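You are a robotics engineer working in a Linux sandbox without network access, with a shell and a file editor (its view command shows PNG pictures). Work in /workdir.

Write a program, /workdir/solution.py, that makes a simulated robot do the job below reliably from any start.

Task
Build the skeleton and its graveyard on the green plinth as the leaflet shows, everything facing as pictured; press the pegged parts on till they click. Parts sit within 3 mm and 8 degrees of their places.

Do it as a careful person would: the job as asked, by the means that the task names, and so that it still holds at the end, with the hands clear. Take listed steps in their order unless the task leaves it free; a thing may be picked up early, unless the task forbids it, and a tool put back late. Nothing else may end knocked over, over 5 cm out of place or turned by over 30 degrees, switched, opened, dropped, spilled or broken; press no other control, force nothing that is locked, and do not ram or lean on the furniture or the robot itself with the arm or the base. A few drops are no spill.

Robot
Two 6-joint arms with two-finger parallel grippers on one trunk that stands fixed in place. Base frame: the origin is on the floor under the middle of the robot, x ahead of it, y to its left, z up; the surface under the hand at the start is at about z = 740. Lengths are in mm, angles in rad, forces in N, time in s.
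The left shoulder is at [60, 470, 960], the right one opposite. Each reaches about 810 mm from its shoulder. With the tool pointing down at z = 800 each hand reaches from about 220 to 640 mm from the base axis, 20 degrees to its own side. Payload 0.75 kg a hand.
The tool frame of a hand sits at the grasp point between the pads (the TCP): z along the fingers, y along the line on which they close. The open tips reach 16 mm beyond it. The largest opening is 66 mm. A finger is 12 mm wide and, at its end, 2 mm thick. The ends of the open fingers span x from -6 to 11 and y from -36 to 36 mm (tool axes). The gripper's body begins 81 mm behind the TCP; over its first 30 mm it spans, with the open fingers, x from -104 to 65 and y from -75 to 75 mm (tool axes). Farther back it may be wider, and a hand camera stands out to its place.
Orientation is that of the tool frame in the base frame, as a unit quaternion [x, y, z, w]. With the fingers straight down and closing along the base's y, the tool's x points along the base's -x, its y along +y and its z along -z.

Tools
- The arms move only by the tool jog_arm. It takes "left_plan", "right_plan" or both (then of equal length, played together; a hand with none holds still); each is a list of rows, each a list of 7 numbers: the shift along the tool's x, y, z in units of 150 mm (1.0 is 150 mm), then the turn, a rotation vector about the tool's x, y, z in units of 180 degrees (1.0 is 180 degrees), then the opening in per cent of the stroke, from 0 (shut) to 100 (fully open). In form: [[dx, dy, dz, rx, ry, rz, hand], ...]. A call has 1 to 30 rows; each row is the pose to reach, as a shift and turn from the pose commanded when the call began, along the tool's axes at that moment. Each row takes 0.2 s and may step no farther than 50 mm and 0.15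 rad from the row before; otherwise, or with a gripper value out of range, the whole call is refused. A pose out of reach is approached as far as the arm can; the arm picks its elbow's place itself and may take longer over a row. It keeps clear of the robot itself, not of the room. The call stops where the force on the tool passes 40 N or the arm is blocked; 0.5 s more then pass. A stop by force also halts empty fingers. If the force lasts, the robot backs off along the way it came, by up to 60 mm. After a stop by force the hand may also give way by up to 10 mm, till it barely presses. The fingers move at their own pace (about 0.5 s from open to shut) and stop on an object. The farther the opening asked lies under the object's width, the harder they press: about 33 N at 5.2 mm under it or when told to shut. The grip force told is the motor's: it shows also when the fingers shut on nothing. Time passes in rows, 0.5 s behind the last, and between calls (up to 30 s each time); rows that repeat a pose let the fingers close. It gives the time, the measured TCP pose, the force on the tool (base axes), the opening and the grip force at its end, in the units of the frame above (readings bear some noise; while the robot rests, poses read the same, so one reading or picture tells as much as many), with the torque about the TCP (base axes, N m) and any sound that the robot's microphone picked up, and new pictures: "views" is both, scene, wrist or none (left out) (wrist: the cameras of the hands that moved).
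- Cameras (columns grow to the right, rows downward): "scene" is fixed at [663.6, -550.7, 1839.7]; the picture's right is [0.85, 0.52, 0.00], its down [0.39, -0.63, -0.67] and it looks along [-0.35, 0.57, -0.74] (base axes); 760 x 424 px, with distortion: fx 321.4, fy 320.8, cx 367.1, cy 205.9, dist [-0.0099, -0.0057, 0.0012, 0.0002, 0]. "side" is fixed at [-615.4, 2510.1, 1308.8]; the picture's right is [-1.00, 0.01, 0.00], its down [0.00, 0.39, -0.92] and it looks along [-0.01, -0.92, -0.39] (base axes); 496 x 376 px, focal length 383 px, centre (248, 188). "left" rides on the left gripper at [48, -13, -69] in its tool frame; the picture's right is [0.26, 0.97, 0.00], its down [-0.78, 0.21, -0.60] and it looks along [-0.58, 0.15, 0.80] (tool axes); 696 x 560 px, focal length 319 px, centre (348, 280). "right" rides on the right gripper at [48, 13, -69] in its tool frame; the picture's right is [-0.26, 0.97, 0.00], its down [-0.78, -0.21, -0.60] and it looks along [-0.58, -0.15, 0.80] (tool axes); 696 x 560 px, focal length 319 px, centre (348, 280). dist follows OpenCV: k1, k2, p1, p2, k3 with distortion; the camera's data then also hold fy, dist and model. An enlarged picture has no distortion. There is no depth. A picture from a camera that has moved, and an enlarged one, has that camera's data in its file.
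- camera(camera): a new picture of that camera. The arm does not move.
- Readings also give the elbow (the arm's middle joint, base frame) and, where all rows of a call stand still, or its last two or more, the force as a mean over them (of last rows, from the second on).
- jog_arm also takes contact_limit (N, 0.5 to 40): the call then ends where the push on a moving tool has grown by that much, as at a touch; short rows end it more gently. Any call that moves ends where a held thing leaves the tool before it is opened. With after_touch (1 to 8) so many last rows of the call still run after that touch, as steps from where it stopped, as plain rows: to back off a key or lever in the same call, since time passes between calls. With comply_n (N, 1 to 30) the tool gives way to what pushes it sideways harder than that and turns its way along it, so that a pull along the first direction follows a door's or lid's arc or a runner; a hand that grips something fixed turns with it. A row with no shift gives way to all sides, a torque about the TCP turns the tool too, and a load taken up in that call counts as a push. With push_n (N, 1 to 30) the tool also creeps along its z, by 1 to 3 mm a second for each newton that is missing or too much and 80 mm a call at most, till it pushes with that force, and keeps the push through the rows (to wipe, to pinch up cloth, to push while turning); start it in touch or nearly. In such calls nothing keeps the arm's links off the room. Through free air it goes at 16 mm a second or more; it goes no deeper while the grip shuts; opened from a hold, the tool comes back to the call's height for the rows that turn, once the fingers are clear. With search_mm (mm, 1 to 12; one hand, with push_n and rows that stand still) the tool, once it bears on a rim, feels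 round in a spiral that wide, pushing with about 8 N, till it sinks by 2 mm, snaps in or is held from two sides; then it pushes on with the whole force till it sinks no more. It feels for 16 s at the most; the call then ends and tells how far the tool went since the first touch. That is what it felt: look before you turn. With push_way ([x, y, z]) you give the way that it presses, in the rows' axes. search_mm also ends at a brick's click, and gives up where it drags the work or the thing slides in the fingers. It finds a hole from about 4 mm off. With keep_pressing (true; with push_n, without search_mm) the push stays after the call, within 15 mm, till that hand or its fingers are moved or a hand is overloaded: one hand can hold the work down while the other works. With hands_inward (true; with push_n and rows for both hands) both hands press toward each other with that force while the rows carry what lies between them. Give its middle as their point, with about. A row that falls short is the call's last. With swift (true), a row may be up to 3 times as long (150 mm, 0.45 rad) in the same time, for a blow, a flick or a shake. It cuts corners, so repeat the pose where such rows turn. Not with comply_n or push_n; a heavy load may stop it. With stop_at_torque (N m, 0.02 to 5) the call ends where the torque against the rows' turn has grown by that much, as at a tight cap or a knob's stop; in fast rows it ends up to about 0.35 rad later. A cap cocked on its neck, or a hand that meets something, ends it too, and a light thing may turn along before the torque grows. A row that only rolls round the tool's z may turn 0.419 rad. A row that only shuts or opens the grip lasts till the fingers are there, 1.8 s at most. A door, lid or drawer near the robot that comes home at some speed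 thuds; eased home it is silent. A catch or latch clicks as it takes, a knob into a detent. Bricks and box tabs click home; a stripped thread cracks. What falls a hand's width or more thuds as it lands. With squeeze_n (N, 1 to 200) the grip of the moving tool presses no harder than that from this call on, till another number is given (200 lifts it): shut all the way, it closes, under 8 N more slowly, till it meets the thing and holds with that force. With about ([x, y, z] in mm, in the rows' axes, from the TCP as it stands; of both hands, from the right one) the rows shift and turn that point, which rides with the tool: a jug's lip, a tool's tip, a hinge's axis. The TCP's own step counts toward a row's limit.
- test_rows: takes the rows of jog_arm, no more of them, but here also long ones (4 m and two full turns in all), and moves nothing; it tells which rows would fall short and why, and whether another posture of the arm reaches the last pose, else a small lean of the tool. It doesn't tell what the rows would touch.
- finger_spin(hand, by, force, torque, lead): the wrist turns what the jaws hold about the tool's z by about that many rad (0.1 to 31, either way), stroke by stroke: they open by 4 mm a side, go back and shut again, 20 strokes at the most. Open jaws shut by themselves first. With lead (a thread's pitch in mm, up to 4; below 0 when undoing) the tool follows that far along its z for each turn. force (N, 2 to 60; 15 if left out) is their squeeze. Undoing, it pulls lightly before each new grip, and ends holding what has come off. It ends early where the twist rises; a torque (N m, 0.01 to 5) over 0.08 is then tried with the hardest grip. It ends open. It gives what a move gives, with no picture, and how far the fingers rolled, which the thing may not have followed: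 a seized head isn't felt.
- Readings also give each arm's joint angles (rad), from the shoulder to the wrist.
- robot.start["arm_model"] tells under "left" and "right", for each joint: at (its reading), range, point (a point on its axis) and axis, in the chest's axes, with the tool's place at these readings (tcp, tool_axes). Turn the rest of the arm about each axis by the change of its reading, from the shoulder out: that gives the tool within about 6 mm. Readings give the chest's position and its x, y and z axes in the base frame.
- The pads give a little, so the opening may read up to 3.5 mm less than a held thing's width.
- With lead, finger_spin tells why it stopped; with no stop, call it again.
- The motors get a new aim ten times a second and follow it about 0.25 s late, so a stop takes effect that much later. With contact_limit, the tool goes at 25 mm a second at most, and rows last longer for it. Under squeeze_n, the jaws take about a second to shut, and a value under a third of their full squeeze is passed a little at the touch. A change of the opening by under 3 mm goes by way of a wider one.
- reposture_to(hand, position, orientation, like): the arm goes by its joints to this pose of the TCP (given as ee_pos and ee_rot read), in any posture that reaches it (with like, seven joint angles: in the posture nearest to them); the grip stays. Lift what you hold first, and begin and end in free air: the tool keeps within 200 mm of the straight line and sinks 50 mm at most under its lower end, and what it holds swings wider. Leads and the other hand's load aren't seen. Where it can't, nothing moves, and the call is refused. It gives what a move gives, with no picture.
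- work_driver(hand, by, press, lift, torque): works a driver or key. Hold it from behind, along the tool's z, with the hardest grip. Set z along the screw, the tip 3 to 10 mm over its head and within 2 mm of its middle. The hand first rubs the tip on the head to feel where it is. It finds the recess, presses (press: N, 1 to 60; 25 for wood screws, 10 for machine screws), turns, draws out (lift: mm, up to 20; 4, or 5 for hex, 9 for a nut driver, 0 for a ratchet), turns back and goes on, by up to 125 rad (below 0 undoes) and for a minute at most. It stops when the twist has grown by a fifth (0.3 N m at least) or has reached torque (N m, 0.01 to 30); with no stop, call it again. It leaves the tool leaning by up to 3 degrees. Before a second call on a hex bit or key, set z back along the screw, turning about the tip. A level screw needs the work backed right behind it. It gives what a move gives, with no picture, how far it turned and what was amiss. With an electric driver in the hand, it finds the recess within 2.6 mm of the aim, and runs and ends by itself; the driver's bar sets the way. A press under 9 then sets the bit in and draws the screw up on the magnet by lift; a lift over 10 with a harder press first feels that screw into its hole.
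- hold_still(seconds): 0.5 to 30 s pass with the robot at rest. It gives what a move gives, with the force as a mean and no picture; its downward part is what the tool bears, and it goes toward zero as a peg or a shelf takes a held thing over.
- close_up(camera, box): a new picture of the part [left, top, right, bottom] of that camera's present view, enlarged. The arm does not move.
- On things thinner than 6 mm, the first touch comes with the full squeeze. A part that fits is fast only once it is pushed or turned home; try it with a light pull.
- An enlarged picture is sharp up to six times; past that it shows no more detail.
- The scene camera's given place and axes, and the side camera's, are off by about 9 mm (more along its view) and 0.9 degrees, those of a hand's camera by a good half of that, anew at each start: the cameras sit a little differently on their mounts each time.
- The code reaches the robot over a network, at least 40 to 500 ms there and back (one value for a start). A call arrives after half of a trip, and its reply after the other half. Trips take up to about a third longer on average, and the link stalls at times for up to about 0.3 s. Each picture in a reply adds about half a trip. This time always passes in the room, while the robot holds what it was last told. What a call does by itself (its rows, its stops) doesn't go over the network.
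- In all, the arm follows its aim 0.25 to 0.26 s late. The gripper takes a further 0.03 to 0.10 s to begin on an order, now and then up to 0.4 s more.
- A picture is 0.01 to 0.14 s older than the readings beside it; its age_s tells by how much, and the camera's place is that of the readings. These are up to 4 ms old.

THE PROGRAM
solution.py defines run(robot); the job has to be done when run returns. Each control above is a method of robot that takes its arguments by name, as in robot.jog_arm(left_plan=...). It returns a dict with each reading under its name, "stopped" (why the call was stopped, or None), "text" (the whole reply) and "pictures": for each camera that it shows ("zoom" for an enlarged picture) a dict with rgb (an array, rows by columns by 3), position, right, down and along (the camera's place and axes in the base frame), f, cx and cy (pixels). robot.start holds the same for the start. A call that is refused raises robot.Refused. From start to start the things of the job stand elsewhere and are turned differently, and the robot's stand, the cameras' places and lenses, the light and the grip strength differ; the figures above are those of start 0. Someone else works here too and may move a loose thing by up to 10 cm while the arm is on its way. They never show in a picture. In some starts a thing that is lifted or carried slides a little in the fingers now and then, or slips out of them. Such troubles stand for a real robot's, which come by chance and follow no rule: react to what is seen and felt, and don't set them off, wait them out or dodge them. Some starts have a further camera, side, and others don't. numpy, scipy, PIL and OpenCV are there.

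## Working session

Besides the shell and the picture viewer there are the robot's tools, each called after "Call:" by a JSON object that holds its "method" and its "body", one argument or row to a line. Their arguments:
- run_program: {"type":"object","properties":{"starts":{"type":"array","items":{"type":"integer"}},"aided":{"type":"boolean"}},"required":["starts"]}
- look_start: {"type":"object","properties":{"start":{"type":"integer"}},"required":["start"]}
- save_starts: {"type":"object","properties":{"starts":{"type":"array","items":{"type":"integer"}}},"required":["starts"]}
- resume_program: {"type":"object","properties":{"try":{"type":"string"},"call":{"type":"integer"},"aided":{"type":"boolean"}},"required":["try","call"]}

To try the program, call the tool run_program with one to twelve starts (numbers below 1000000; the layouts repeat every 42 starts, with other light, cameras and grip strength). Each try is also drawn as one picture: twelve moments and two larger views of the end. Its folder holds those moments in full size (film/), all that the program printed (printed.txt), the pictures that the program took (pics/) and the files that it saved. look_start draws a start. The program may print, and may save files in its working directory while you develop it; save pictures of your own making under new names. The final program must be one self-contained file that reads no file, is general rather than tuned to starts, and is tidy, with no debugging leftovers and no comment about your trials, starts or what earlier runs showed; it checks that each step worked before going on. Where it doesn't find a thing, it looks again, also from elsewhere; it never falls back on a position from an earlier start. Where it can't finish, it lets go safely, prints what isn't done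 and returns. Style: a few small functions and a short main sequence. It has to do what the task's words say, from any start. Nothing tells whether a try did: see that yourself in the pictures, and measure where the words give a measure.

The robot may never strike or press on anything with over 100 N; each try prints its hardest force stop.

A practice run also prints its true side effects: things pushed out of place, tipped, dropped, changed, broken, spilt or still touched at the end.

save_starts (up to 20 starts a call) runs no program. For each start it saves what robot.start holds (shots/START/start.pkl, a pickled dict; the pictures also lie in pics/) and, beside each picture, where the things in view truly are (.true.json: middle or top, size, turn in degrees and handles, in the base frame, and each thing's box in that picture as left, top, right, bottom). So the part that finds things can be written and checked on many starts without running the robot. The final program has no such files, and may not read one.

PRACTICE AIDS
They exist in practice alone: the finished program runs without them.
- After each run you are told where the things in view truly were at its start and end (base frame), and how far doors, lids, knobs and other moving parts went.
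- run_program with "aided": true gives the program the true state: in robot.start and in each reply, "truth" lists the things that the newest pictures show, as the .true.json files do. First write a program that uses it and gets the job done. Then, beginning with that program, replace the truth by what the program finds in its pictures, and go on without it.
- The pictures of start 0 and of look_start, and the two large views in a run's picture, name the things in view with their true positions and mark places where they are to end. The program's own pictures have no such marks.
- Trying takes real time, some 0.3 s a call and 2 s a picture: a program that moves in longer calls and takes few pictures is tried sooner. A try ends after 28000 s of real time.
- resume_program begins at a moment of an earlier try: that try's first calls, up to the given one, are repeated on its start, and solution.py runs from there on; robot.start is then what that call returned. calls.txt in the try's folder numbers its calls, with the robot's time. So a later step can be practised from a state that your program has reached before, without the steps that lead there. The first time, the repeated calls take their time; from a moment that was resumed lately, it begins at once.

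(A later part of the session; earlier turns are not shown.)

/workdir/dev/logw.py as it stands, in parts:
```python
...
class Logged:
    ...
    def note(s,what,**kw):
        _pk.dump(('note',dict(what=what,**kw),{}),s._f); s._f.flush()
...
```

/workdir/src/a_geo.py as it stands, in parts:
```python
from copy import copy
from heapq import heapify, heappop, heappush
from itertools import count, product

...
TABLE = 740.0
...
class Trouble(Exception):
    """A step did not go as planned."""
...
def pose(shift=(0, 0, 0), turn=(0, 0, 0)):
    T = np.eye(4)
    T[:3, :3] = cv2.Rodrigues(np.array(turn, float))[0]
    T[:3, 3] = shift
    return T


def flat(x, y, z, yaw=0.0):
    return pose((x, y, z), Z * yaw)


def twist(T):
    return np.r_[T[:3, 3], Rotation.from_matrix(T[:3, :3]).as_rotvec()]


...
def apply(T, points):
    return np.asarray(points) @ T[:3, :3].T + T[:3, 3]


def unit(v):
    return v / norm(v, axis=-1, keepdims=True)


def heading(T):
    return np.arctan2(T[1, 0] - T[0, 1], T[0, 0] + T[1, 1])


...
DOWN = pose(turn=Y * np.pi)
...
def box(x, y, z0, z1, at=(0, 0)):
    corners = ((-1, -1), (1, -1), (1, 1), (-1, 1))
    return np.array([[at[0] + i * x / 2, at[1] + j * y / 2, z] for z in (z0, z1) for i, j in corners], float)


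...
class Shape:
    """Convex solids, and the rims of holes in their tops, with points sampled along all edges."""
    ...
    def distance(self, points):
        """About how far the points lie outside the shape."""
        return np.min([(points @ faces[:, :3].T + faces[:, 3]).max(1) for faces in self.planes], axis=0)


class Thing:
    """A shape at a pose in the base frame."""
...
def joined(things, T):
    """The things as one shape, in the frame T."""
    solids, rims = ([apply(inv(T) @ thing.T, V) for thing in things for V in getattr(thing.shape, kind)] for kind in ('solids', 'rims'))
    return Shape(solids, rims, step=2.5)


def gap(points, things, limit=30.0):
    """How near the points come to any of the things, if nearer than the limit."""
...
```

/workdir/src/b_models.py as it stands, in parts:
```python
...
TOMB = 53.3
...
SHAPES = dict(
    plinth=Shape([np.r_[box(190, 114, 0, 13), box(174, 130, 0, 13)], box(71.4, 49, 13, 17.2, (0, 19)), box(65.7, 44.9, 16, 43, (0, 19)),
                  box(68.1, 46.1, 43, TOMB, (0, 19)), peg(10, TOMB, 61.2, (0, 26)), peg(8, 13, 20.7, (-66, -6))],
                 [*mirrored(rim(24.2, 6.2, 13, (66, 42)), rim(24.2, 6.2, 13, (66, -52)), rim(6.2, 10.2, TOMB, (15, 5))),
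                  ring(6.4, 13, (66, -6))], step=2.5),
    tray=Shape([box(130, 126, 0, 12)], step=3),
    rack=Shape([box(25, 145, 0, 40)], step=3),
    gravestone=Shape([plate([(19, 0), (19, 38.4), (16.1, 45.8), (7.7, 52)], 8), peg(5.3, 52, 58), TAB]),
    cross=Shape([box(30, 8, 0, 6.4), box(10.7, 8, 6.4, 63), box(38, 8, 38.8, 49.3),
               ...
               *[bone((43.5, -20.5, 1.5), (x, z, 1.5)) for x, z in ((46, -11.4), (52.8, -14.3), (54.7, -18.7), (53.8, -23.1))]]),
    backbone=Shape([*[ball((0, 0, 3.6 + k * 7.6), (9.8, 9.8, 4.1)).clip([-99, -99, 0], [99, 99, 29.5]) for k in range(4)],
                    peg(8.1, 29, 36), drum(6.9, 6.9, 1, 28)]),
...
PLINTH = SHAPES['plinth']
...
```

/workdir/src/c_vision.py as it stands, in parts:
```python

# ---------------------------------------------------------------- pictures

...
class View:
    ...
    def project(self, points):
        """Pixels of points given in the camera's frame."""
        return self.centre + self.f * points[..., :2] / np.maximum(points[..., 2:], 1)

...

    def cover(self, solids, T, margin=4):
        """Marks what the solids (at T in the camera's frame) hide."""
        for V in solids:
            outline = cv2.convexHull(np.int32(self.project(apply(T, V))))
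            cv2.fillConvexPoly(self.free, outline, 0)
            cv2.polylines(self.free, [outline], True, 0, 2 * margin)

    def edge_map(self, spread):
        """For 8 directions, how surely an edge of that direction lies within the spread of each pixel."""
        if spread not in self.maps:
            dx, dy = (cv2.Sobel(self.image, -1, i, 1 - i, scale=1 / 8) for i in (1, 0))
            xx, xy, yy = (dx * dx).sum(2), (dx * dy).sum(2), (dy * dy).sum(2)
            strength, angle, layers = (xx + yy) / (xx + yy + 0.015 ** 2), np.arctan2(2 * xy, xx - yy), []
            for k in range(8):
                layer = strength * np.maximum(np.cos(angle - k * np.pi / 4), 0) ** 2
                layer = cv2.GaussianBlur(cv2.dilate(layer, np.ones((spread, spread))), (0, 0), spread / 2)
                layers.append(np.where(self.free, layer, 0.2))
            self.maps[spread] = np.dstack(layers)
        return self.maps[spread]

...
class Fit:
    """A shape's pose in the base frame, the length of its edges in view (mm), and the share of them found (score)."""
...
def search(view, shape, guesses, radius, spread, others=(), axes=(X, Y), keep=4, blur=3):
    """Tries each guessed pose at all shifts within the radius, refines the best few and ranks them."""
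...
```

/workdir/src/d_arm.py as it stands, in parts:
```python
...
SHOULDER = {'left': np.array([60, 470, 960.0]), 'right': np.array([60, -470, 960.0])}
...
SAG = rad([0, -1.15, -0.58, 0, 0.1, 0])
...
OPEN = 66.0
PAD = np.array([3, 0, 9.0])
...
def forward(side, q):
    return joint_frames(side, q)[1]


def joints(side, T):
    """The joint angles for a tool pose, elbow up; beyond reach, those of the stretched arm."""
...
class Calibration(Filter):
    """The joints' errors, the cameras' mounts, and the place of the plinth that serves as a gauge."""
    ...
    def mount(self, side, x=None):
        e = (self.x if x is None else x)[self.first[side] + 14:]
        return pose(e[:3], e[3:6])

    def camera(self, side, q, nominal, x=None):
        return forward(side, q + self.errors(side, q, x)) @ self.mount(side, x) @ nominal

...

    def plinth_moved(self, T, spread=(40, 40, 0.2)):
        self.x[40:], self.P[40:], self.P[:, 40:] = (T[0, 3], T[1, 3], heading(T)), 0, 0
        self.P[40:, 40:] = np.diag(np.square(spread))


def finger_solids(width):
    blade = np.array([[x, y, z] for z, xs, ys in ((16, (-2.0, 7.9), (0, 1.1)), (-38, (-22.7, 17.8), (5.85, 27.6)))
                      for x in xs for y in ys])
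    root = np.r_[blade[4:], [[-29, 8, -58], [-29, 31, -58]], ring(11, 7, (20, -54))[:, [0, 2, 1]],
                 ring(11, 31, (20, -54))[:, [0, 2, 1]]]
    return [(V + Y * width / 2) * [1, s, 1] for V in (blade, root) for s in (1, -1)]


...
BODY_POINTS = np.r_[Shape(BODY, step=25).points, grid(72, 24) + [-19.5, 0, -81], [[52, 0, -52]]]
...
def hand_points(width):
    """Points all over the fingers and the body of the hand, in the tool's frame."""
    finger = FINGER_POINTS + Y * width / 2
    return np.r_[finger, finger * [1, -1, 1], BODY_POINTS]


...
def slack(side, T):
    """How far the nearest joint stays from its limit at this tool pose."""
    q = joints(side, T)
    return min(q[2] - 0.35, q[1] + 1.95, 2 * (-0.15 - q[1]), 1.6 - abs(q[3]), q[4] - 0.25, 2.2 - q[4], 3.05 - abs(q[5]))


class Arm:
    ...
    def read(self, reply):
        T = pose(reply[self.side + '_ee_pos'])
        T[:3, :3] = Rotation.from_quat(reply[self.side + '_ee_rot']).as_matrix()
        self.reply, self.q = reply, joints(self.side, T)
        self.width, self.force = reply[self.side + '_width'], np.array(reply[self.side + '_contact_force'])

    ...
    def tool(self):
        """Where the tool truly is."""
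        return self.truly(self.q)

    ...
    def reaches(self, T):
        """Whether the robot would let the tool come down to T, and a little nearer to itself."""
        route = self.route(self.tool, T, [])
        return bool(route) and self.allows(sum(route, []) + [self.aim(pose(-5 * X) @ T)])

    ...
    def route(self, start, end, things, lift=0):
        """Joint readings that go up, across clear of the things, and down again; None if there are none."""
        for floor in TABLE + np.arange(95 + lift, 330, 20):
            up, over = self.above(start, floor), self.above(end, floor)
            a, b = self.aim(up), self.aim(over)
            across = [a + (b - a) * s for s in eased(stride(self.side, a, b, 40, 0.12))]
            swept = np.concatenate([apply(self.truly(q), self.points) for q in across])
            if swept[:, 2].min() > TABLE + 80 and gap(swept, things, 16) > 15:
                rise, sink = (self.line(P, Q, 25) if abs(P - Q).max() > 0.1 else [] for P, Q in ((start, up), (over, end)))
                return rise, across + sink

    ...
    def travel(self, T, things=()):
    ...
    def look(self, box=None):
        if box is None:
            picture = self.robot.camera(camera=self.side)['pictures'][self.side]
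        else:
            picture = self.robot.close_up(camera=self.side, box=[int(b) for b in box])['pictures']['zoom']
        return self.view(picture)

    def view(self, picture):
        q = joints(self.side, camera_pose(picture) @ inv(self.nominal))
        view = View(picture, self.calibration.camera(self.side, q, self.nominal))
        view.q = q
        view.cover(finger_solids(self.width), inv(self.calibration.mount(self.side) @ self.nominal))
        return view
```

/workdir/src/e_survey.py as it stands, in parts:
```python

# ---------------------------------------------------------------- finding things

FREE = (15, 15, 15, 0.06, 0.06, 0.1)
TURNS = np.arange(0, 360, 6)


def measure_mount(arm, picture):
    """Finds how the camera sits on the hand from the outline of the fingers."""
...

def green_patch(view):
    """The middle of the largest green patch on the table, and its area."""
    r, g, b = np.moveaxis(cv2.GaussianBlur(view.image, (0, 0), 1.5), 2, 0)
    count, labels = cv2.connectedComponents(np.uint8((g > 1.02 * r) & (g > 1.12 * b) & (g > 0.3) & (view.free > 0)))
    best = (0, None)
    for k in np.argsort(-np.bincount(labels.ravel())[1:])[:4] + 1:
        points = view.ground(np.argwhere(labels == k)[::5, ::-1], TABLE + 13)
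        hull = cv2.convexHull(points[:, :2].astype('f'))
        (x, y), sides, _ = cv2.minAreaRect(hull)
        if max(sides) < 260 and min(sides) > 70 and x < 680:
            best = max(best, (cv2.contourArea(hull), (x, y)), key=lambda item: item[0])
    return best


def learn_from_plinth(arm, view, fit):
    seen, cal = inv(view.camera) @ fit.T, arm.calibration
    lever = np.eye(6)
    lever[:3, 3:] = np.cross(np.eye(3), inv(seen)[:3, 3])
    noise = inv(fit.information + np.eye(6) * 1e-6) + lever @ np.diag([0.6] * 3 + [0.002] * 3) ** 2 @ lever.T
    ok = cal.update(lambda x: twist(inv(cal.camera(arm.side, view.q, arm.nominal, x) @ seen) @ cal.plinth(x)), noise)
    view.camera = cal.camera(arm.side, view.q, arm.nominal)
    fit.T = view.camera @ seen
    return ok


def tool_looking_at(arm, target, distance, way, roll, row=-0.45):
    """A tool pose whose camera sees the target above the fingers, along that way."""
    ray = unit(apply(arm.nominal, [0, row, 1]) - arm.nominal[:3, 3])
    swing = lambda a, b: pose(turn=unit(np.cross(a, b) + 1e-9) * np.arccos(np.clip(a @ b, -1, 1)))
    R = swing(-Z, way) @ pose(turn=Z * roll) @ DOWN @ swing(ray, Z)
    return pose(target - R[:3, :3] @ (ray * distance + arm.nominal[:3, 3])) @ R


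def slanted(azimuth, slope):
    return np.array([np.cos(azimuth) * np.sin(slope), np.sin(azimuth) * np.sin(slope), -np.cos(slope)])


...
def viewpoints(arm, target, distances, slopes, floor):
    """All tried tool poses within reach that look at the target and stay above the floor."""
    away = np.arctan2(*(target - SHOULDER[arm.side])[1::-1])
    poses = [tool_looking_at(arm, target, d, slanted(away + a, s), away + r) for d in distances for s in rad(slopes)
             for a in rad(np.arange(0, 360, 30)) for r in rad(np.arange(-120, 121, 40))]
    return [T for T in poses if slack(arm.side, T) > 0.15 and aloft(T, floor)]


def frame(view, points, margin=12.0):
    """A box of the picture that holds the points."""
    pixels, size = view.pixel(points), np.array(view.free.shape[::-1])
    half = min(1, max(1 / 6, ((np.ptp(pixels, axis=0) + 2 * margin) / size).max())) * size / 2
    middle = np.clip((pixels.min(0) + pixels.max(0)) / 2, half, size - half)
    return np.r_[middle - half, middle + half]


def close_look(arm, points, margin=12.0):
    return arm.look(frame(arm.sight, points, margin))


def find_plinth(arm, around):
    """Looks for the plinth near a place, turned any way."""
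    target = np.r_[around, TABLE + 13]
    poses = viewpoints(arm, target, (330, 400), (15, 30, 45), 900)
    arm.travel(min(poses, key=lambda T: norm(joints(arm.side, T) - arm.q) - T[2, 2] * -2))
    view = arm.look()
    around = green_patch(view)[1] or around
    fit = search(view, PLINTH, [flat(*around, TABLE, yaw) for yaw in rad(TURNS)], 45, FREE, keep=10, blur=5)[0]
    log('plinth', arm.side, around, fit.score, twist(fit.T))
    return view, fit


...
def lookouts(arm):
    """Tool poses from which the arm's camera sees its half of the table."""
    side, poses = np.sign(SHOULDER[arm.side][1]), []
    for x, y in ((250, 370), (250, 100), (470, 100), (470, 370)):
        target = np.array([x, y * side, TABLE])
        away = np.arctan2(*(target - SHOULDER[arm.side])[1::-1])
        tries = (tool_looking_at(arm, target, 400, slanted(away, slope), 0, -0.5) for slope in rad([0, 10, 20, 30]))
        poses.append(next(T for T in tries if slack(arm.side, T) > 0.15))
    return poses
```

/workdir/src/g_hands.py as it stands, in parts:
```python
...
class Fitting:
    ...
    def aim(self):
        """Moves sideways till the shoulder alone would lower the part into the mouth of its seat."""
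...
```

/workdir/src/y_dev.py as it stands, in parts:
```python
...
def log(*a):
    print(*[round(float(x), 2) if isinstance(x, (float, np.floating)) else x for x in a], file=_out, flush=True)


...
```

```bash
cd /workdir; mkdir -p old; cp -r src old/src1; python - <<'E'
p='/workdir/src/c_vision.py'; s=open(p).read()
old=s[s.index('    def cover('):s.index('    def edge_map')]
s=s.replace(old,'''    def mask(self, solids, T, margin=0):
        """The pixels that the solids (at T in the camera's frame) cover."""
        mask = np.zeros_like(self.free)
        for V in solids:
            border = cv2.convexHull(np.int32(self.project(apply(T, V))))
            cv2.fillConvexPoly(mask, border, 1)
            cv2.polylines(mask, [border], True, 1, 2 * margin + 1)
        return mask > 0

    def covered(self, things, margin=0):
        return np.any([self.mask(t.shape.solids, inv(self.camera) @ t.T, margin) for t in things], axis=0)

''')
open(p,'w').write(s)
p='/workdir/src/d_arm.py'; s=open(p).read()
s=s.replace('''        view.cover(finger_solids(self.width), inv(self.calibration.mount(self.side) @ self.nominal))
''','''        view.free[view.mask(finger_solids(self.width), inv(self.calibration.mount(self.side) @ self.nominal), 4)] = 0
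''')
s=s.replace("for floor in TABLE + np.arange(95 + lift, 330, 20):","for floor in TABLE + np.arange(110 + lift, 350, 20):").replace("swept[:, 2].min() > TABLE + 80 and","swept[:, 2].min() > TABLE + 95 and")
open(p,'w').write(s)
E
cat >> src/b_models.py <<'E'

FORWARD = -np.pi / 2
STEPS = [  # the part, what it goes on, and its seat there
    ('fence', 'plinth', flat(-66, -52, 13)), ('fence', 'plinth', flat(66, -52, 13)), ('cross', 'plinth', flat(66, 42, 13)),
    ('gravestone', 'plinth', flat(-66, 42, 13)), ('candle', 'plinth', flat(66, -6, 13)), ('pumpkin', 'plinth', flat(-66, -6, 13)),
    ('raven', 'gravestone', flat(0, 0, 52)), ('pelvis', 'plinth', flat(0, 26, TOMB)), ('leg', 'plinth', flat(-15, 5, TOMB, FORWARD)),
    ('leg', 'plinth', flat(15, 5, TOMB, FORWARD)), ('backbone', 'pelvis', flat(0, 0, 17)), ('ribcage', 'backbone', flat(0, 0, 29)),
    ('arm', 'ribcage', flat(-34, 0, 41.7, FORWARD)), ('arm', 'ribcage', flat(34, 0, 41.7, FORWARD)),
    ('skull', 'ribcage', flat(0, 0, 44)), ('hat', 'skull', flat(0, 0, 59.4))]
PACKED = dict(  # what stands in the tray and hangs on the rack
    tray=[('gravestone', flat(50, 38, 12, FORWARD)), ('cross', flat(50, -38, 12, FORWARD)), ('candle', flat(-48, 0, 12)),
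          *[('fence', flat(-5.5, y, 12, FORWARD)) for y in (38, -38)]],
    rack=[*[('arm', flat(-7.5, y, 40.8, np.pi) @ pose(turn=Y * rad(4))) for y in (-57, -19)],
          *[('leg', flat(-7.9, y, 40, np.pi)) for y in (19, 57)]])
PEGGED = ('pumpkin', 'raven', 'pelvis', 'backbone', 'ribcage', 'skull', 'hat')  # these stand about loose, and click on
ALIKE = dict(fence=2, cross=2, candle=12, pelvis=2, backbone=4, ribcage=2, hat=12)  # turns that look the same
ENTRY = dict(fence=9, cross=9, gravestone=9, candle=9.5, pumpkin=7.5, raven=6, pelvis=8, leg=9.3, backbone=7, ribcage=7, arm=10.5,
             skull=7, hat=6)  # how far a part slides into its seat


class Part(Thing):
    """A thing of the kit; while it sits on a base, it goes where that goes."""

    def __init__(self, name, place=None, base=None):
        self.name, self.shape, self.place, self.base = name, SHAPES[name], place, base

    @property
    def T(self):
        return self.base.T @ self.place if self.base else self.place

    @property
    def stack(self):
        """The part and all that bears it."""
        return [self, *self.base.stack] if self.base else [self]

    def put(self, place, base=None):
        self.place, self.base = place, base

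    def alike(self, T):
        count = ALIKE.get(self.name, 1)
        return [T @ pose(turn=Z * 2 * np.pi * k / count) for k in range(count)]

    def turned(self, T):
        """The pose T turned about the upright, in steps that are fine enough for a search."""
        span = 2 * np.pi / ALIKE.get(self.name, 1)
        count = int(np.ceil(span * np.clip(self.shape.radius / 4, 5, 12)))
        return [flat(*T[:3, 3], yaw) @ pose(-T[:3, 3]) @ T for yaw in span * (np.arange(count) - count // 2) / count]
E
python - <<'E'
p='/workdir/src/e_survey.py'; s=open(p).read()
s=s.replace("# ---------------------------------------------------------------- finding things","# ---------------------------------------------------------------- learning the arms' errors")
s=s.replace("TURNS = np.arange(0, 360, 6)\n","")
a=s.index('def green_patch'); b=s.index('def learn_from_plinth'); s=s[:a]+s[b:]
s=s[:s.index('def find_plinth')]+'''def gauge(arm, guesses, radius, view):
    """Learns from the plinth as it shows in the view; tells whether it was found."""
    fit = search(view, PLINTH, guesses, radius, FREE, keep=8, blur=6)[0]
    if fit.score > 0.6 and not arm.calibration.P[40:].any():
        arm.calibration.expect_plinth(fit.T)
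    ok = fit.score > 0.6 and learn_from_plinth(arm, view, fit)
    log('gauge', arm.side, fit.score, ok, getattr(arm.calibration, 'surprise', 0), twist(fit.T) * D)
    return ok


def calibrate(arm, around):
    """Learns the arm's errors from looking at the plinth in postures that differ as much as they can."""
    cal, been, good = arm.calibration, [], 0
    poses = viewpoints(arm, np.r_[around, TABLE + 20], (250, 330, 430), (10, 25, 40, 55), 870)
    postures = np.array([joints(arm.side, T) for T in poses])
    for _ in range(12):
        if good:
            merit = norm((postures[:, None] - been) * [3, 2, 1.5, 1.5, 1.5, 0.5], axis=2).min(1)
        else:
            merit = np.array([T[2, 3] / 100 - 4 * T[2, 2] for T in poses]) - abs(postures[:, 5])
        arm.travel(poses.pop(merit.argmax()))
        been, postures = been + [arm.q], np.delete(postures, merit.argmax(), axis=0)
        if good:
            guesses = [cal.plinth() @ pose(turn=Z * a) for a in rad([-4, 0, 4])]
            good += gauge(arm, guesses, 30, close_look(arm, apply(cal.plinth(), PLINTH.corners), 30))
        else:
            view = arm.look()
            good += gauge(arm, Part('plinth').turned(flat(*(green_patch(view)[1] or around), TABLE)), 45, view)
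        if good == 7:
            return
    raise Trouble(f'the {arm.side} camera does not make out the plinth')
'''
open(p,'w').write(s)
p='/workdir/src/d_arm.py'; s=open(p).read()
s=s.replace('''    def plinth_moved(self, T, spread=(40, 40, 0.2)):
        self.x[40:], self.P[40:], self.P[:, 40:] = (T[0, 3], T[1, 3], heading(T)), 0, 0
        self.P[40:, 40:] = np.diag(np.square(spread))
''','''    def expect_plinth(self, T):
        self.x[40:], self.P[40:, 40:] = (T[0, 3], T[1, 3], heading(T)), np.diag([40, 40, 0.2]) ** 2
''')
open(p,'w').write(s)
E
cat > src/f_plan.py <<'E'


# ---------------------------------------------------------------- choosing arm, grasp and place

ACROSS, ALONG, ROUND = (0, 180), (90, 270), range(0, 360, 15)
GRIPS = dict(  # the pinched point, the ways to close (0: along y), the width there, and a cost
    plinth=[((0, 19, 40), ACROSS, 46, 0)],
    fence=[((0, 0, 24), ACROSS, 6, 0)],
    cross=[((0, 0, 45), ACROSS, 8, 0)],
    gravestone=[((0, 0, 38), ACROSS, 8, 0)],
    candle=[((0, 0, 24), ROUND, 12, 0)],
    pumpkin=[((0, 0, 14), range(0, 360, 45), 33, 0)],
    raven=[((-1, 0, 17), ACROSS, 15, 0)],
    pelvis=[((0, 0, 13), ACROSS, 18, 0), ((0, 0, 17), ALONG, 52, 2)],
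    leg=[((1, 0, 10.3), ACROSS, 8, 0)],
    arm=[((1, 0, 10.3), ACROSS, 8, 0)],
    backbone=[((0, 0, 22), ROUND, 20, 0)],
    ribcage=[((0, 0, 29), ACROSS, 33, 0), ((0, 0, 52), ACROSS + ALONG, 8, 4)],
    skull=[((0, 0, 42), ALONG, 39, 0), ((0, 0, 42), ACROSS, 49, 1)],
    hat=[((0, 0, 18), ROUND, 26, 0)])
DECK = Thing(Shape([box(400, 1400, -100, 78)], step=500), flat(-32, 0, TABLE))
NEIGHBOURS = Shape([box(600, 600, 0, 85)], step=500)  # room kept for what stands beside the mat


class Grasp:
    """A pose of the tool in a part's frame."""

    def __init__(self, point, azimuth, tilt, width, cost):
        self.T = flat(*point, rad(azimuth)) @ DOWN @ pose(turn=Y * rad(tilt)) @ pose(-PAD)
        self.width, self.opening, self.cost = width, min(OPEN, width + 13), cost + abs(tilt) / 8
        self.tilt = tilt  # DEV


def grasps(part):
    return [Grasp(point, azimuth, tilt, width, cost) for point, azimuths, width, cost in GRIPS[part.name]
            for azimuth in azimuths for tilt in range(-45, 46, 5)]


def strain(arm, T):
    """A cost that grows toward the limits of the arm's reach."""
    room = slack(arm.side, T)
    return np.inf if room < 0.07 else 12 * max(0, 0.3 - room)


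class Table:
    """The things on the table, and the two arms that work there."""

    def __init__(self, robot):
        calibration = Calibration()
        self.arms, self.things, self.mat = [Arm(robot, side, calibration) for side in SHOULDER], [], None

    def named(self, name):
        return [thing for thing in self.things if thing.name == name]

    def others(self, *parts):
        return [thing for thing in self.things if thing not in parts]

    def borne_by(self, part):
        """The part and all that sits on it."""
        return [thing for thing in self.things if part in thing.stack]

    def other_arm(self, arm):
        return self.arms[arm is self.arms[0]]

    @property
    def neighbours(self):
        low, high = self.mat
        return [Thing(NEIGHBOURS, flat(low[0] + 300, y, TABLE)) for y in (low[1] - 355, high[1] + 360)]

    def room(self, points, things):
        """How far the points stay from the things, the table and the leaflet."""
        x, _, z = points.T
        return min(z.min() - TABLE, self.mat[1, 0] + 48 - (x - 0.55 * (z - TABLE)).max(), gap(points, things, 12))

    def crowding(self, arm, T, opening, things):
        """A cost that grows as the hand, on its way to T, comes near to anything."""
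        points, body = hand_points(opening), apply(T, BODY_POINTS)
        fingers = np.concatenate([apply(T @ pose(-Z * back), points[:-len(body)]) for back in (0, 20, 45)])
        room = min(self.room(fingers, things), self.room(body, things) - 5,
                   gap(apply(forward(arm.side, arm.aim(T) + SAG), points), [DECK]) - 12)
        return np.inf if room < 1 else max(0, 7 - room) ** 2 / 8 + (5 - gap(body, self.neighbours, 5)) / 5

    def plan(self, part, goals, limit=np.inf):
        """The cheapest arm, grasp and goal for taking the part to one of the goals (pose, cost); None if there is none."""
        self.park(*self.arms)
        things, queue, numbers, refused = self.others(*self.borne_by(part)), [], count(), 0
        for arm, grasp in product(self.arms, grasps(part)):
            heappush(queue, (grasp.cost + strain(arm, part.T @ grasp.T), next(numbers), 0, arm, grasp, None))
        while queue and queue[0][0] < limit and refused < 25:
            cost, _, stage, arm, grasp, goal = heappop(queue)
            if stage == 0:
                cost += self.crowding(arm, part.T @ grasp.T, grasp.opening, things)
                later = [(cost + more + strain(arm, T @ grasp.T), T) for T, more in goals if cost + more < limit]
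            elif stage == 1:
                later = [(cost + self.crowding(arm, goal @ grasp.T, min(OPEN, grasp.width + 8), things), goal)]
            elif arm.reaches(part.T @ grasp.T) and arm.reaches(goal @ grasp.T):
                log('  plan', part.name, arm.side, 'cost', cost, 'tilt', grasp.tilt, 'w', grasp.width, 'from', part.T[:2, 3], 'goal', twist(goal)[[0, 1, 5]])
                return arm, grasp, goal
            else:
                later, refused = [], refused + 1
            for cost, goal in later:
                heappush(queue, (cost, next(numbers), stage + 1, arm, grasp, goal))

    def spots(self, part, reserved=()):
        """Goals on free places of the mat, with a cost for being cramped, hard to reach or far away."""
        low, high = self.mat
        radius = norm(part.shape.corners[:, :2], axis=1).max()
        places = np.mgrid[low[0] + radius:high[0] - radius:12, low[1] + radius:high[1] - radius:12].reshape(2, -1).T
        room = np.min([thing.shape.distance(apply(inv(thing.T), np.c_[places, np.full(len(places), TABLE + z)]))
                       for thing in [*self.others(part), *reserved] for z in (8, 30)], axis=0) - radius
        reach = cdist(places, [shoulder[:2] for shoulder in SHOULDER.values()]).min(1)
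        cost = ((40 - room).clip(0) + (reach - 560).clip(0) + (275 - places[:, 0]).clip(0)) / 8
        cost, goals = np.where(room < 10, np.inf, cost + norm(places - part.T[:2, 3], axis=1) / 100), []
        while len(goals) < 100 and cost.min() < np.inf:
            best = places[cost.argmin()]
            goals += [(flat(*best, TABLE, yaw), cost.min()) for yaw in rad(np.arange(0, 360, 45))]
            cost[norm(places - best, axis=1) < 40] = np.inf
        return goals

    def park(self, *arms):
        for arm in arms:
            T = flat(330, 400 * np.sign(SHOULDER[arm.side][1]), 1030) @ DOWN
            if norm(arm.tool[:3, 3] - T[:3, 3]) > 50:
                arm.travel(T, self.things)
E
cat > src/g_find.py <<'E'


# ---------------------------------------------------------------- finding things

STANDING = (4, 4, 2, 0.015, 0.015, 0.1)
TONES = dict(fence='black', raven='black', hat='black', pumpkin='orange')


def channels(view):
    return np.moveaxis(cv2.GaussianBlur(view.image, (0, 0), 1.5), 2, 0)


def green_patch(view):
    """The area and the middle of the largest green patch on the table that could be the plinth."""
    r, g, b = channels(view)
    labels = cv2.connectedComponents(np.uint8((g > 1.02 * r) & (g > 1.12 * b) & (g > 0.3) & (view.free > 0)))[1]
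    patches = [(0, None)]
    for k in np.argsort(-np.bincount(labels.ravel())[1:])[:4] + 1:
        hull = cv2.convexHull(view.ground(np.argwhere(labels == k)[::5, ::-1], TABLE + 13)[:, :2].astype('f'))
        (x, y), sides, _ = cv2.minAreaRect(hull)
        if max(sides) < 260 and min(sides) > 70 and x < 680:
            patches.append((cv2.contourArea(hull), (x, y)))
    return max(patches, key=lambda patch: patch[0])


def blue_mat(views):
    """The least and the greatest x and y of the mat."""
    points = []
    for view in views:
        r, g, b = channels(view)
        blue = cv2.morphologyEx(np.uint8((b > 1.08 * r) & (g > 1.05 * r) & (b > 0.3) & (view.free > 0)), cv2.MORPH_OPEN, np.ones((7, 7)))
        ground = view.ground(np.argwhere(blue)[::7, ::-1], TABLE)
        points.append(ground[norm(ground - view.camera[:3, 3], axis=1) < 600, :2])
    cells, hits = np.unique(np.concatenate(points) // 5, axis=0, return_counts=True)
    if (hits > 2).sum() < 1000:
        raise Trouble('the mat is not to be seen')
    return np.percentile(cells[hits > 2] * 5 + 2.5, [0.5, 99.5], axis=0)


def lookouts(arm, roll=0.0):
    """Tool poses from which the arm's camera sees its half of the table."""
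    side, poses = np.sign(SHOULDER[arm.side][1]), []
    for x, y in ((250, 370), (250, 100), (470, 100), (470, 370)):
        target = np.array([x, y * side, TABLE])
        away = np.arctan2(*(target - SHOULDER[arm.side])[1::-1])
        tries = (tool_looking_at(arm, target, 400, slanted(away, slope), roll, -0.5) for slope in rad([0, 10, 20, 30]))
        poses += [T for T in tries if slack(arm.side, T) > 0.15][:1]
    return poses


def tour(table, near, roll=0.0):
    """Takes the hands from lookout to lookout, the nearest first, and gives each arm with its view."""
    stops = [(arm, T) for arm in table.arms for T in lookouts(arm, roll)]
    for arm, T in stops if near is None else sorted(stops, key=lambda stop: norm(stop[1][:2, 3] - near)):
        table.park(table.other_arm(arm))
        arm.travel(T, table.things)
        yield arm, arm.look()


def sights(table, view):
    """Places on and near the mat where something shows that is not known, the most striking first."""
    dx, dy = (cv2.Sobel(view.image, -1, i, 1 - i, scale=1 / 8) for i in (1, 0))
    free = cv2.erode(view.free, np.ones((5, 5))) * ~view.covered(table.things, 4)
    weight = free / ((dx * dx + dy * dy).sum(2) + 0.03 ** 2)
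    xx, xy, yy = (cv2.GaussianBlur(weight * products.sum(2), (0, 0), 9) for products in (dx * dx, dx * dy, dy * dy))
    corners = (xx + yy) / 2 - np.hypot((xx - yy) / 2, xy)
    peaks = np.argwhere((corners == cv2.dilate(corners, np.ones((21, 21)))) & (corners > 0.07))
    places = view.ground(peaks[np.argsort(-corners[tuple(peaks.T)]), ::-1], TABLE + 18)
    inside = ((places[:, :2] > table.mat[0] - [50, 130]) & (places[:, :2] < table.mat[1] + [50, 130])).all(1)
    return places[inside & (unit(view.camera[:3, 3] - places)[:, 2] > 0.8)]


def tone(view, thing, others):
    """The colour that shows where the thing is taken to be."""
    pixels = view.image[view.covered([thing]) & (view.free > 0)]
    r, g, b = np.median(pixels, axis=0) if len(pixels) else (0, 0, 1)
    log('     tone', np.array([r, g, b]) * 100) if TONE_LOG else 0  # DEV
    return 'black' if max(r, b) < 0.47 else 'blue' if b > 1.08 * r else 'orange' if r > 1.25 * g and r > 1.8 * b else 'pale'


def recognise(table, view, part, guesses, radius):
    """The best fit of the part near the guesses that has the part's colour."""
    others = table.others(part)
    fits = search(view, part.shape, guesses, radius, STANDING, others, keep=6, blur=5)
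    return next((fit for fit in fits if tone(view, Thing(part.shape, fit.T), others) == TONES.get(part.name, 'pale')), Fit(guesses[0]))


def find_loose(table, parts, near=None):
    """Finds parts that stand about, from enlarged pictures of whatever is not known."""
    best = {part: Fit(None) for part in parts}
    table.things = table.others(*parts)
    for roll, enough in ((0, 0.58), (0.8, 0.5), (-0.8, 0.45)):
        seen = []
        for arm, view in tour(table, near, roll):
            for place in sights(table, view):
                if gap(place[None], [part for part in parts if part in table.things]) > 15 and all(norm(place - p) > 18 for p in seen):
                    seen.append(place)
                    zoom = close_look(arm, place + box(120, 120, 0, 0), 0)
                    fits = {part: recognise(table, zoom, part, part.turned(flat(*place[:2], TABLE)), 32) for part in best}
                    part = max(fits, key=lambda part: fits[part].evidence)
                    log('  sight', place[:2], *[f'{p.name[:3]} {f.score:.2f}/{f.evidence:.0f}' for p, f in fits.items() if f.length])
                    best[part] = max(best[part], fits[part], key=lambda fit: fit.evidence)
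                for part in [part for part in best if best[part].score > enough]:
                    part.put(best.pop(part).T)
                    table.things.append(part)
                    log('found', part.name, twist(part.T) * D)
                if not best:
                    return
    raise Trouble('not found: ' + ', '.join(part.name for part in best))


def find_large(table, base, views):
    """Finds the plinth, the tray or the rack, with all that sits on it, in the first view that shows it well."""
    base.put(np.eye(4))
    shape, best = joined(table.borne_by(base), base.T), Fit(None)
    for view in views:
        middle = view.ground(view.centre - [0, 0.4 * view.f], TABLE)[0]
        fit = search(view, shape, base.turned(pose(middle)), 200, (6, 6, 4, 0.02, 0.02, 0.1), keep=6, blur=4)[0]
        best = max(best, fit, key=lambda fit: fit.evidence * (fit.score > 0.55))
        if best.score > 0.66 and best.length > 6 * shape.radius:
            break
    log('found', base.name, best.score, best.length / shape.radius, twist(best.T) * D if best.score else '')
    if best.score < 0.55:
        raise Trouble(f'not found: {base.name}')
    base.put(flat(*best.T[:2, 3], TABLE, heading(best.T)))


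def survey(table):
    """Learns the arms' errors and where all the parts are."""
    for arm in table.arms:
        if not measure_mount(arm, arm.robot.start['pictures'][arm.side]):
            table.park(arm)
            measure_mount(arm, arm.robot.camera(camera=arm.side)['pictures'][arm.side])
    looks = list(tour(table, None))
    around = max((green_patch(view) for _, view in looks), key=lambda patch: patch[0])[1]
    if not around:
        raise Trouble('not found: plinth')
    for arm in table.arms[::-1]:
        table.park(table.other_arm(arm))
        calibrate(arm, around)
    for arm, view in looks:
        view.camera = arm.calibration.camera(arm.side, view.q, arm.nominal)
    views = [view for _, view in looks]
    table.mat, table.things = blue_mat(views), [Part('plinth', arm.calibration.plinth())]
    arm.robot.note('cal', x=arm.calibration.x, P=arm.calibration.P)  # DEV
    for name, members in PACKED.items():
        holder = Part(name)
        table.things += [holder] + [Part(member, place, holder) for member, place in members]
        find_large(table, holder, chain(views, (view for _, view in tour(table, None, 0.8))))
    find_loose(table, [Part(name) for name in PEGGED])
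E
sed -i 's/^from heapq import heapify, heappop, heappush/from heapq import heappop, heappush/; s/^from itertools import count, product/from itertools import chain, count, product/' src/a_geo.py
git mv 2>/dev/null; mv src/g_hands.py src/h_hands.py; echo "TONE_LOG = False" >> src/y_dev.py
```

```text
(no output)
```

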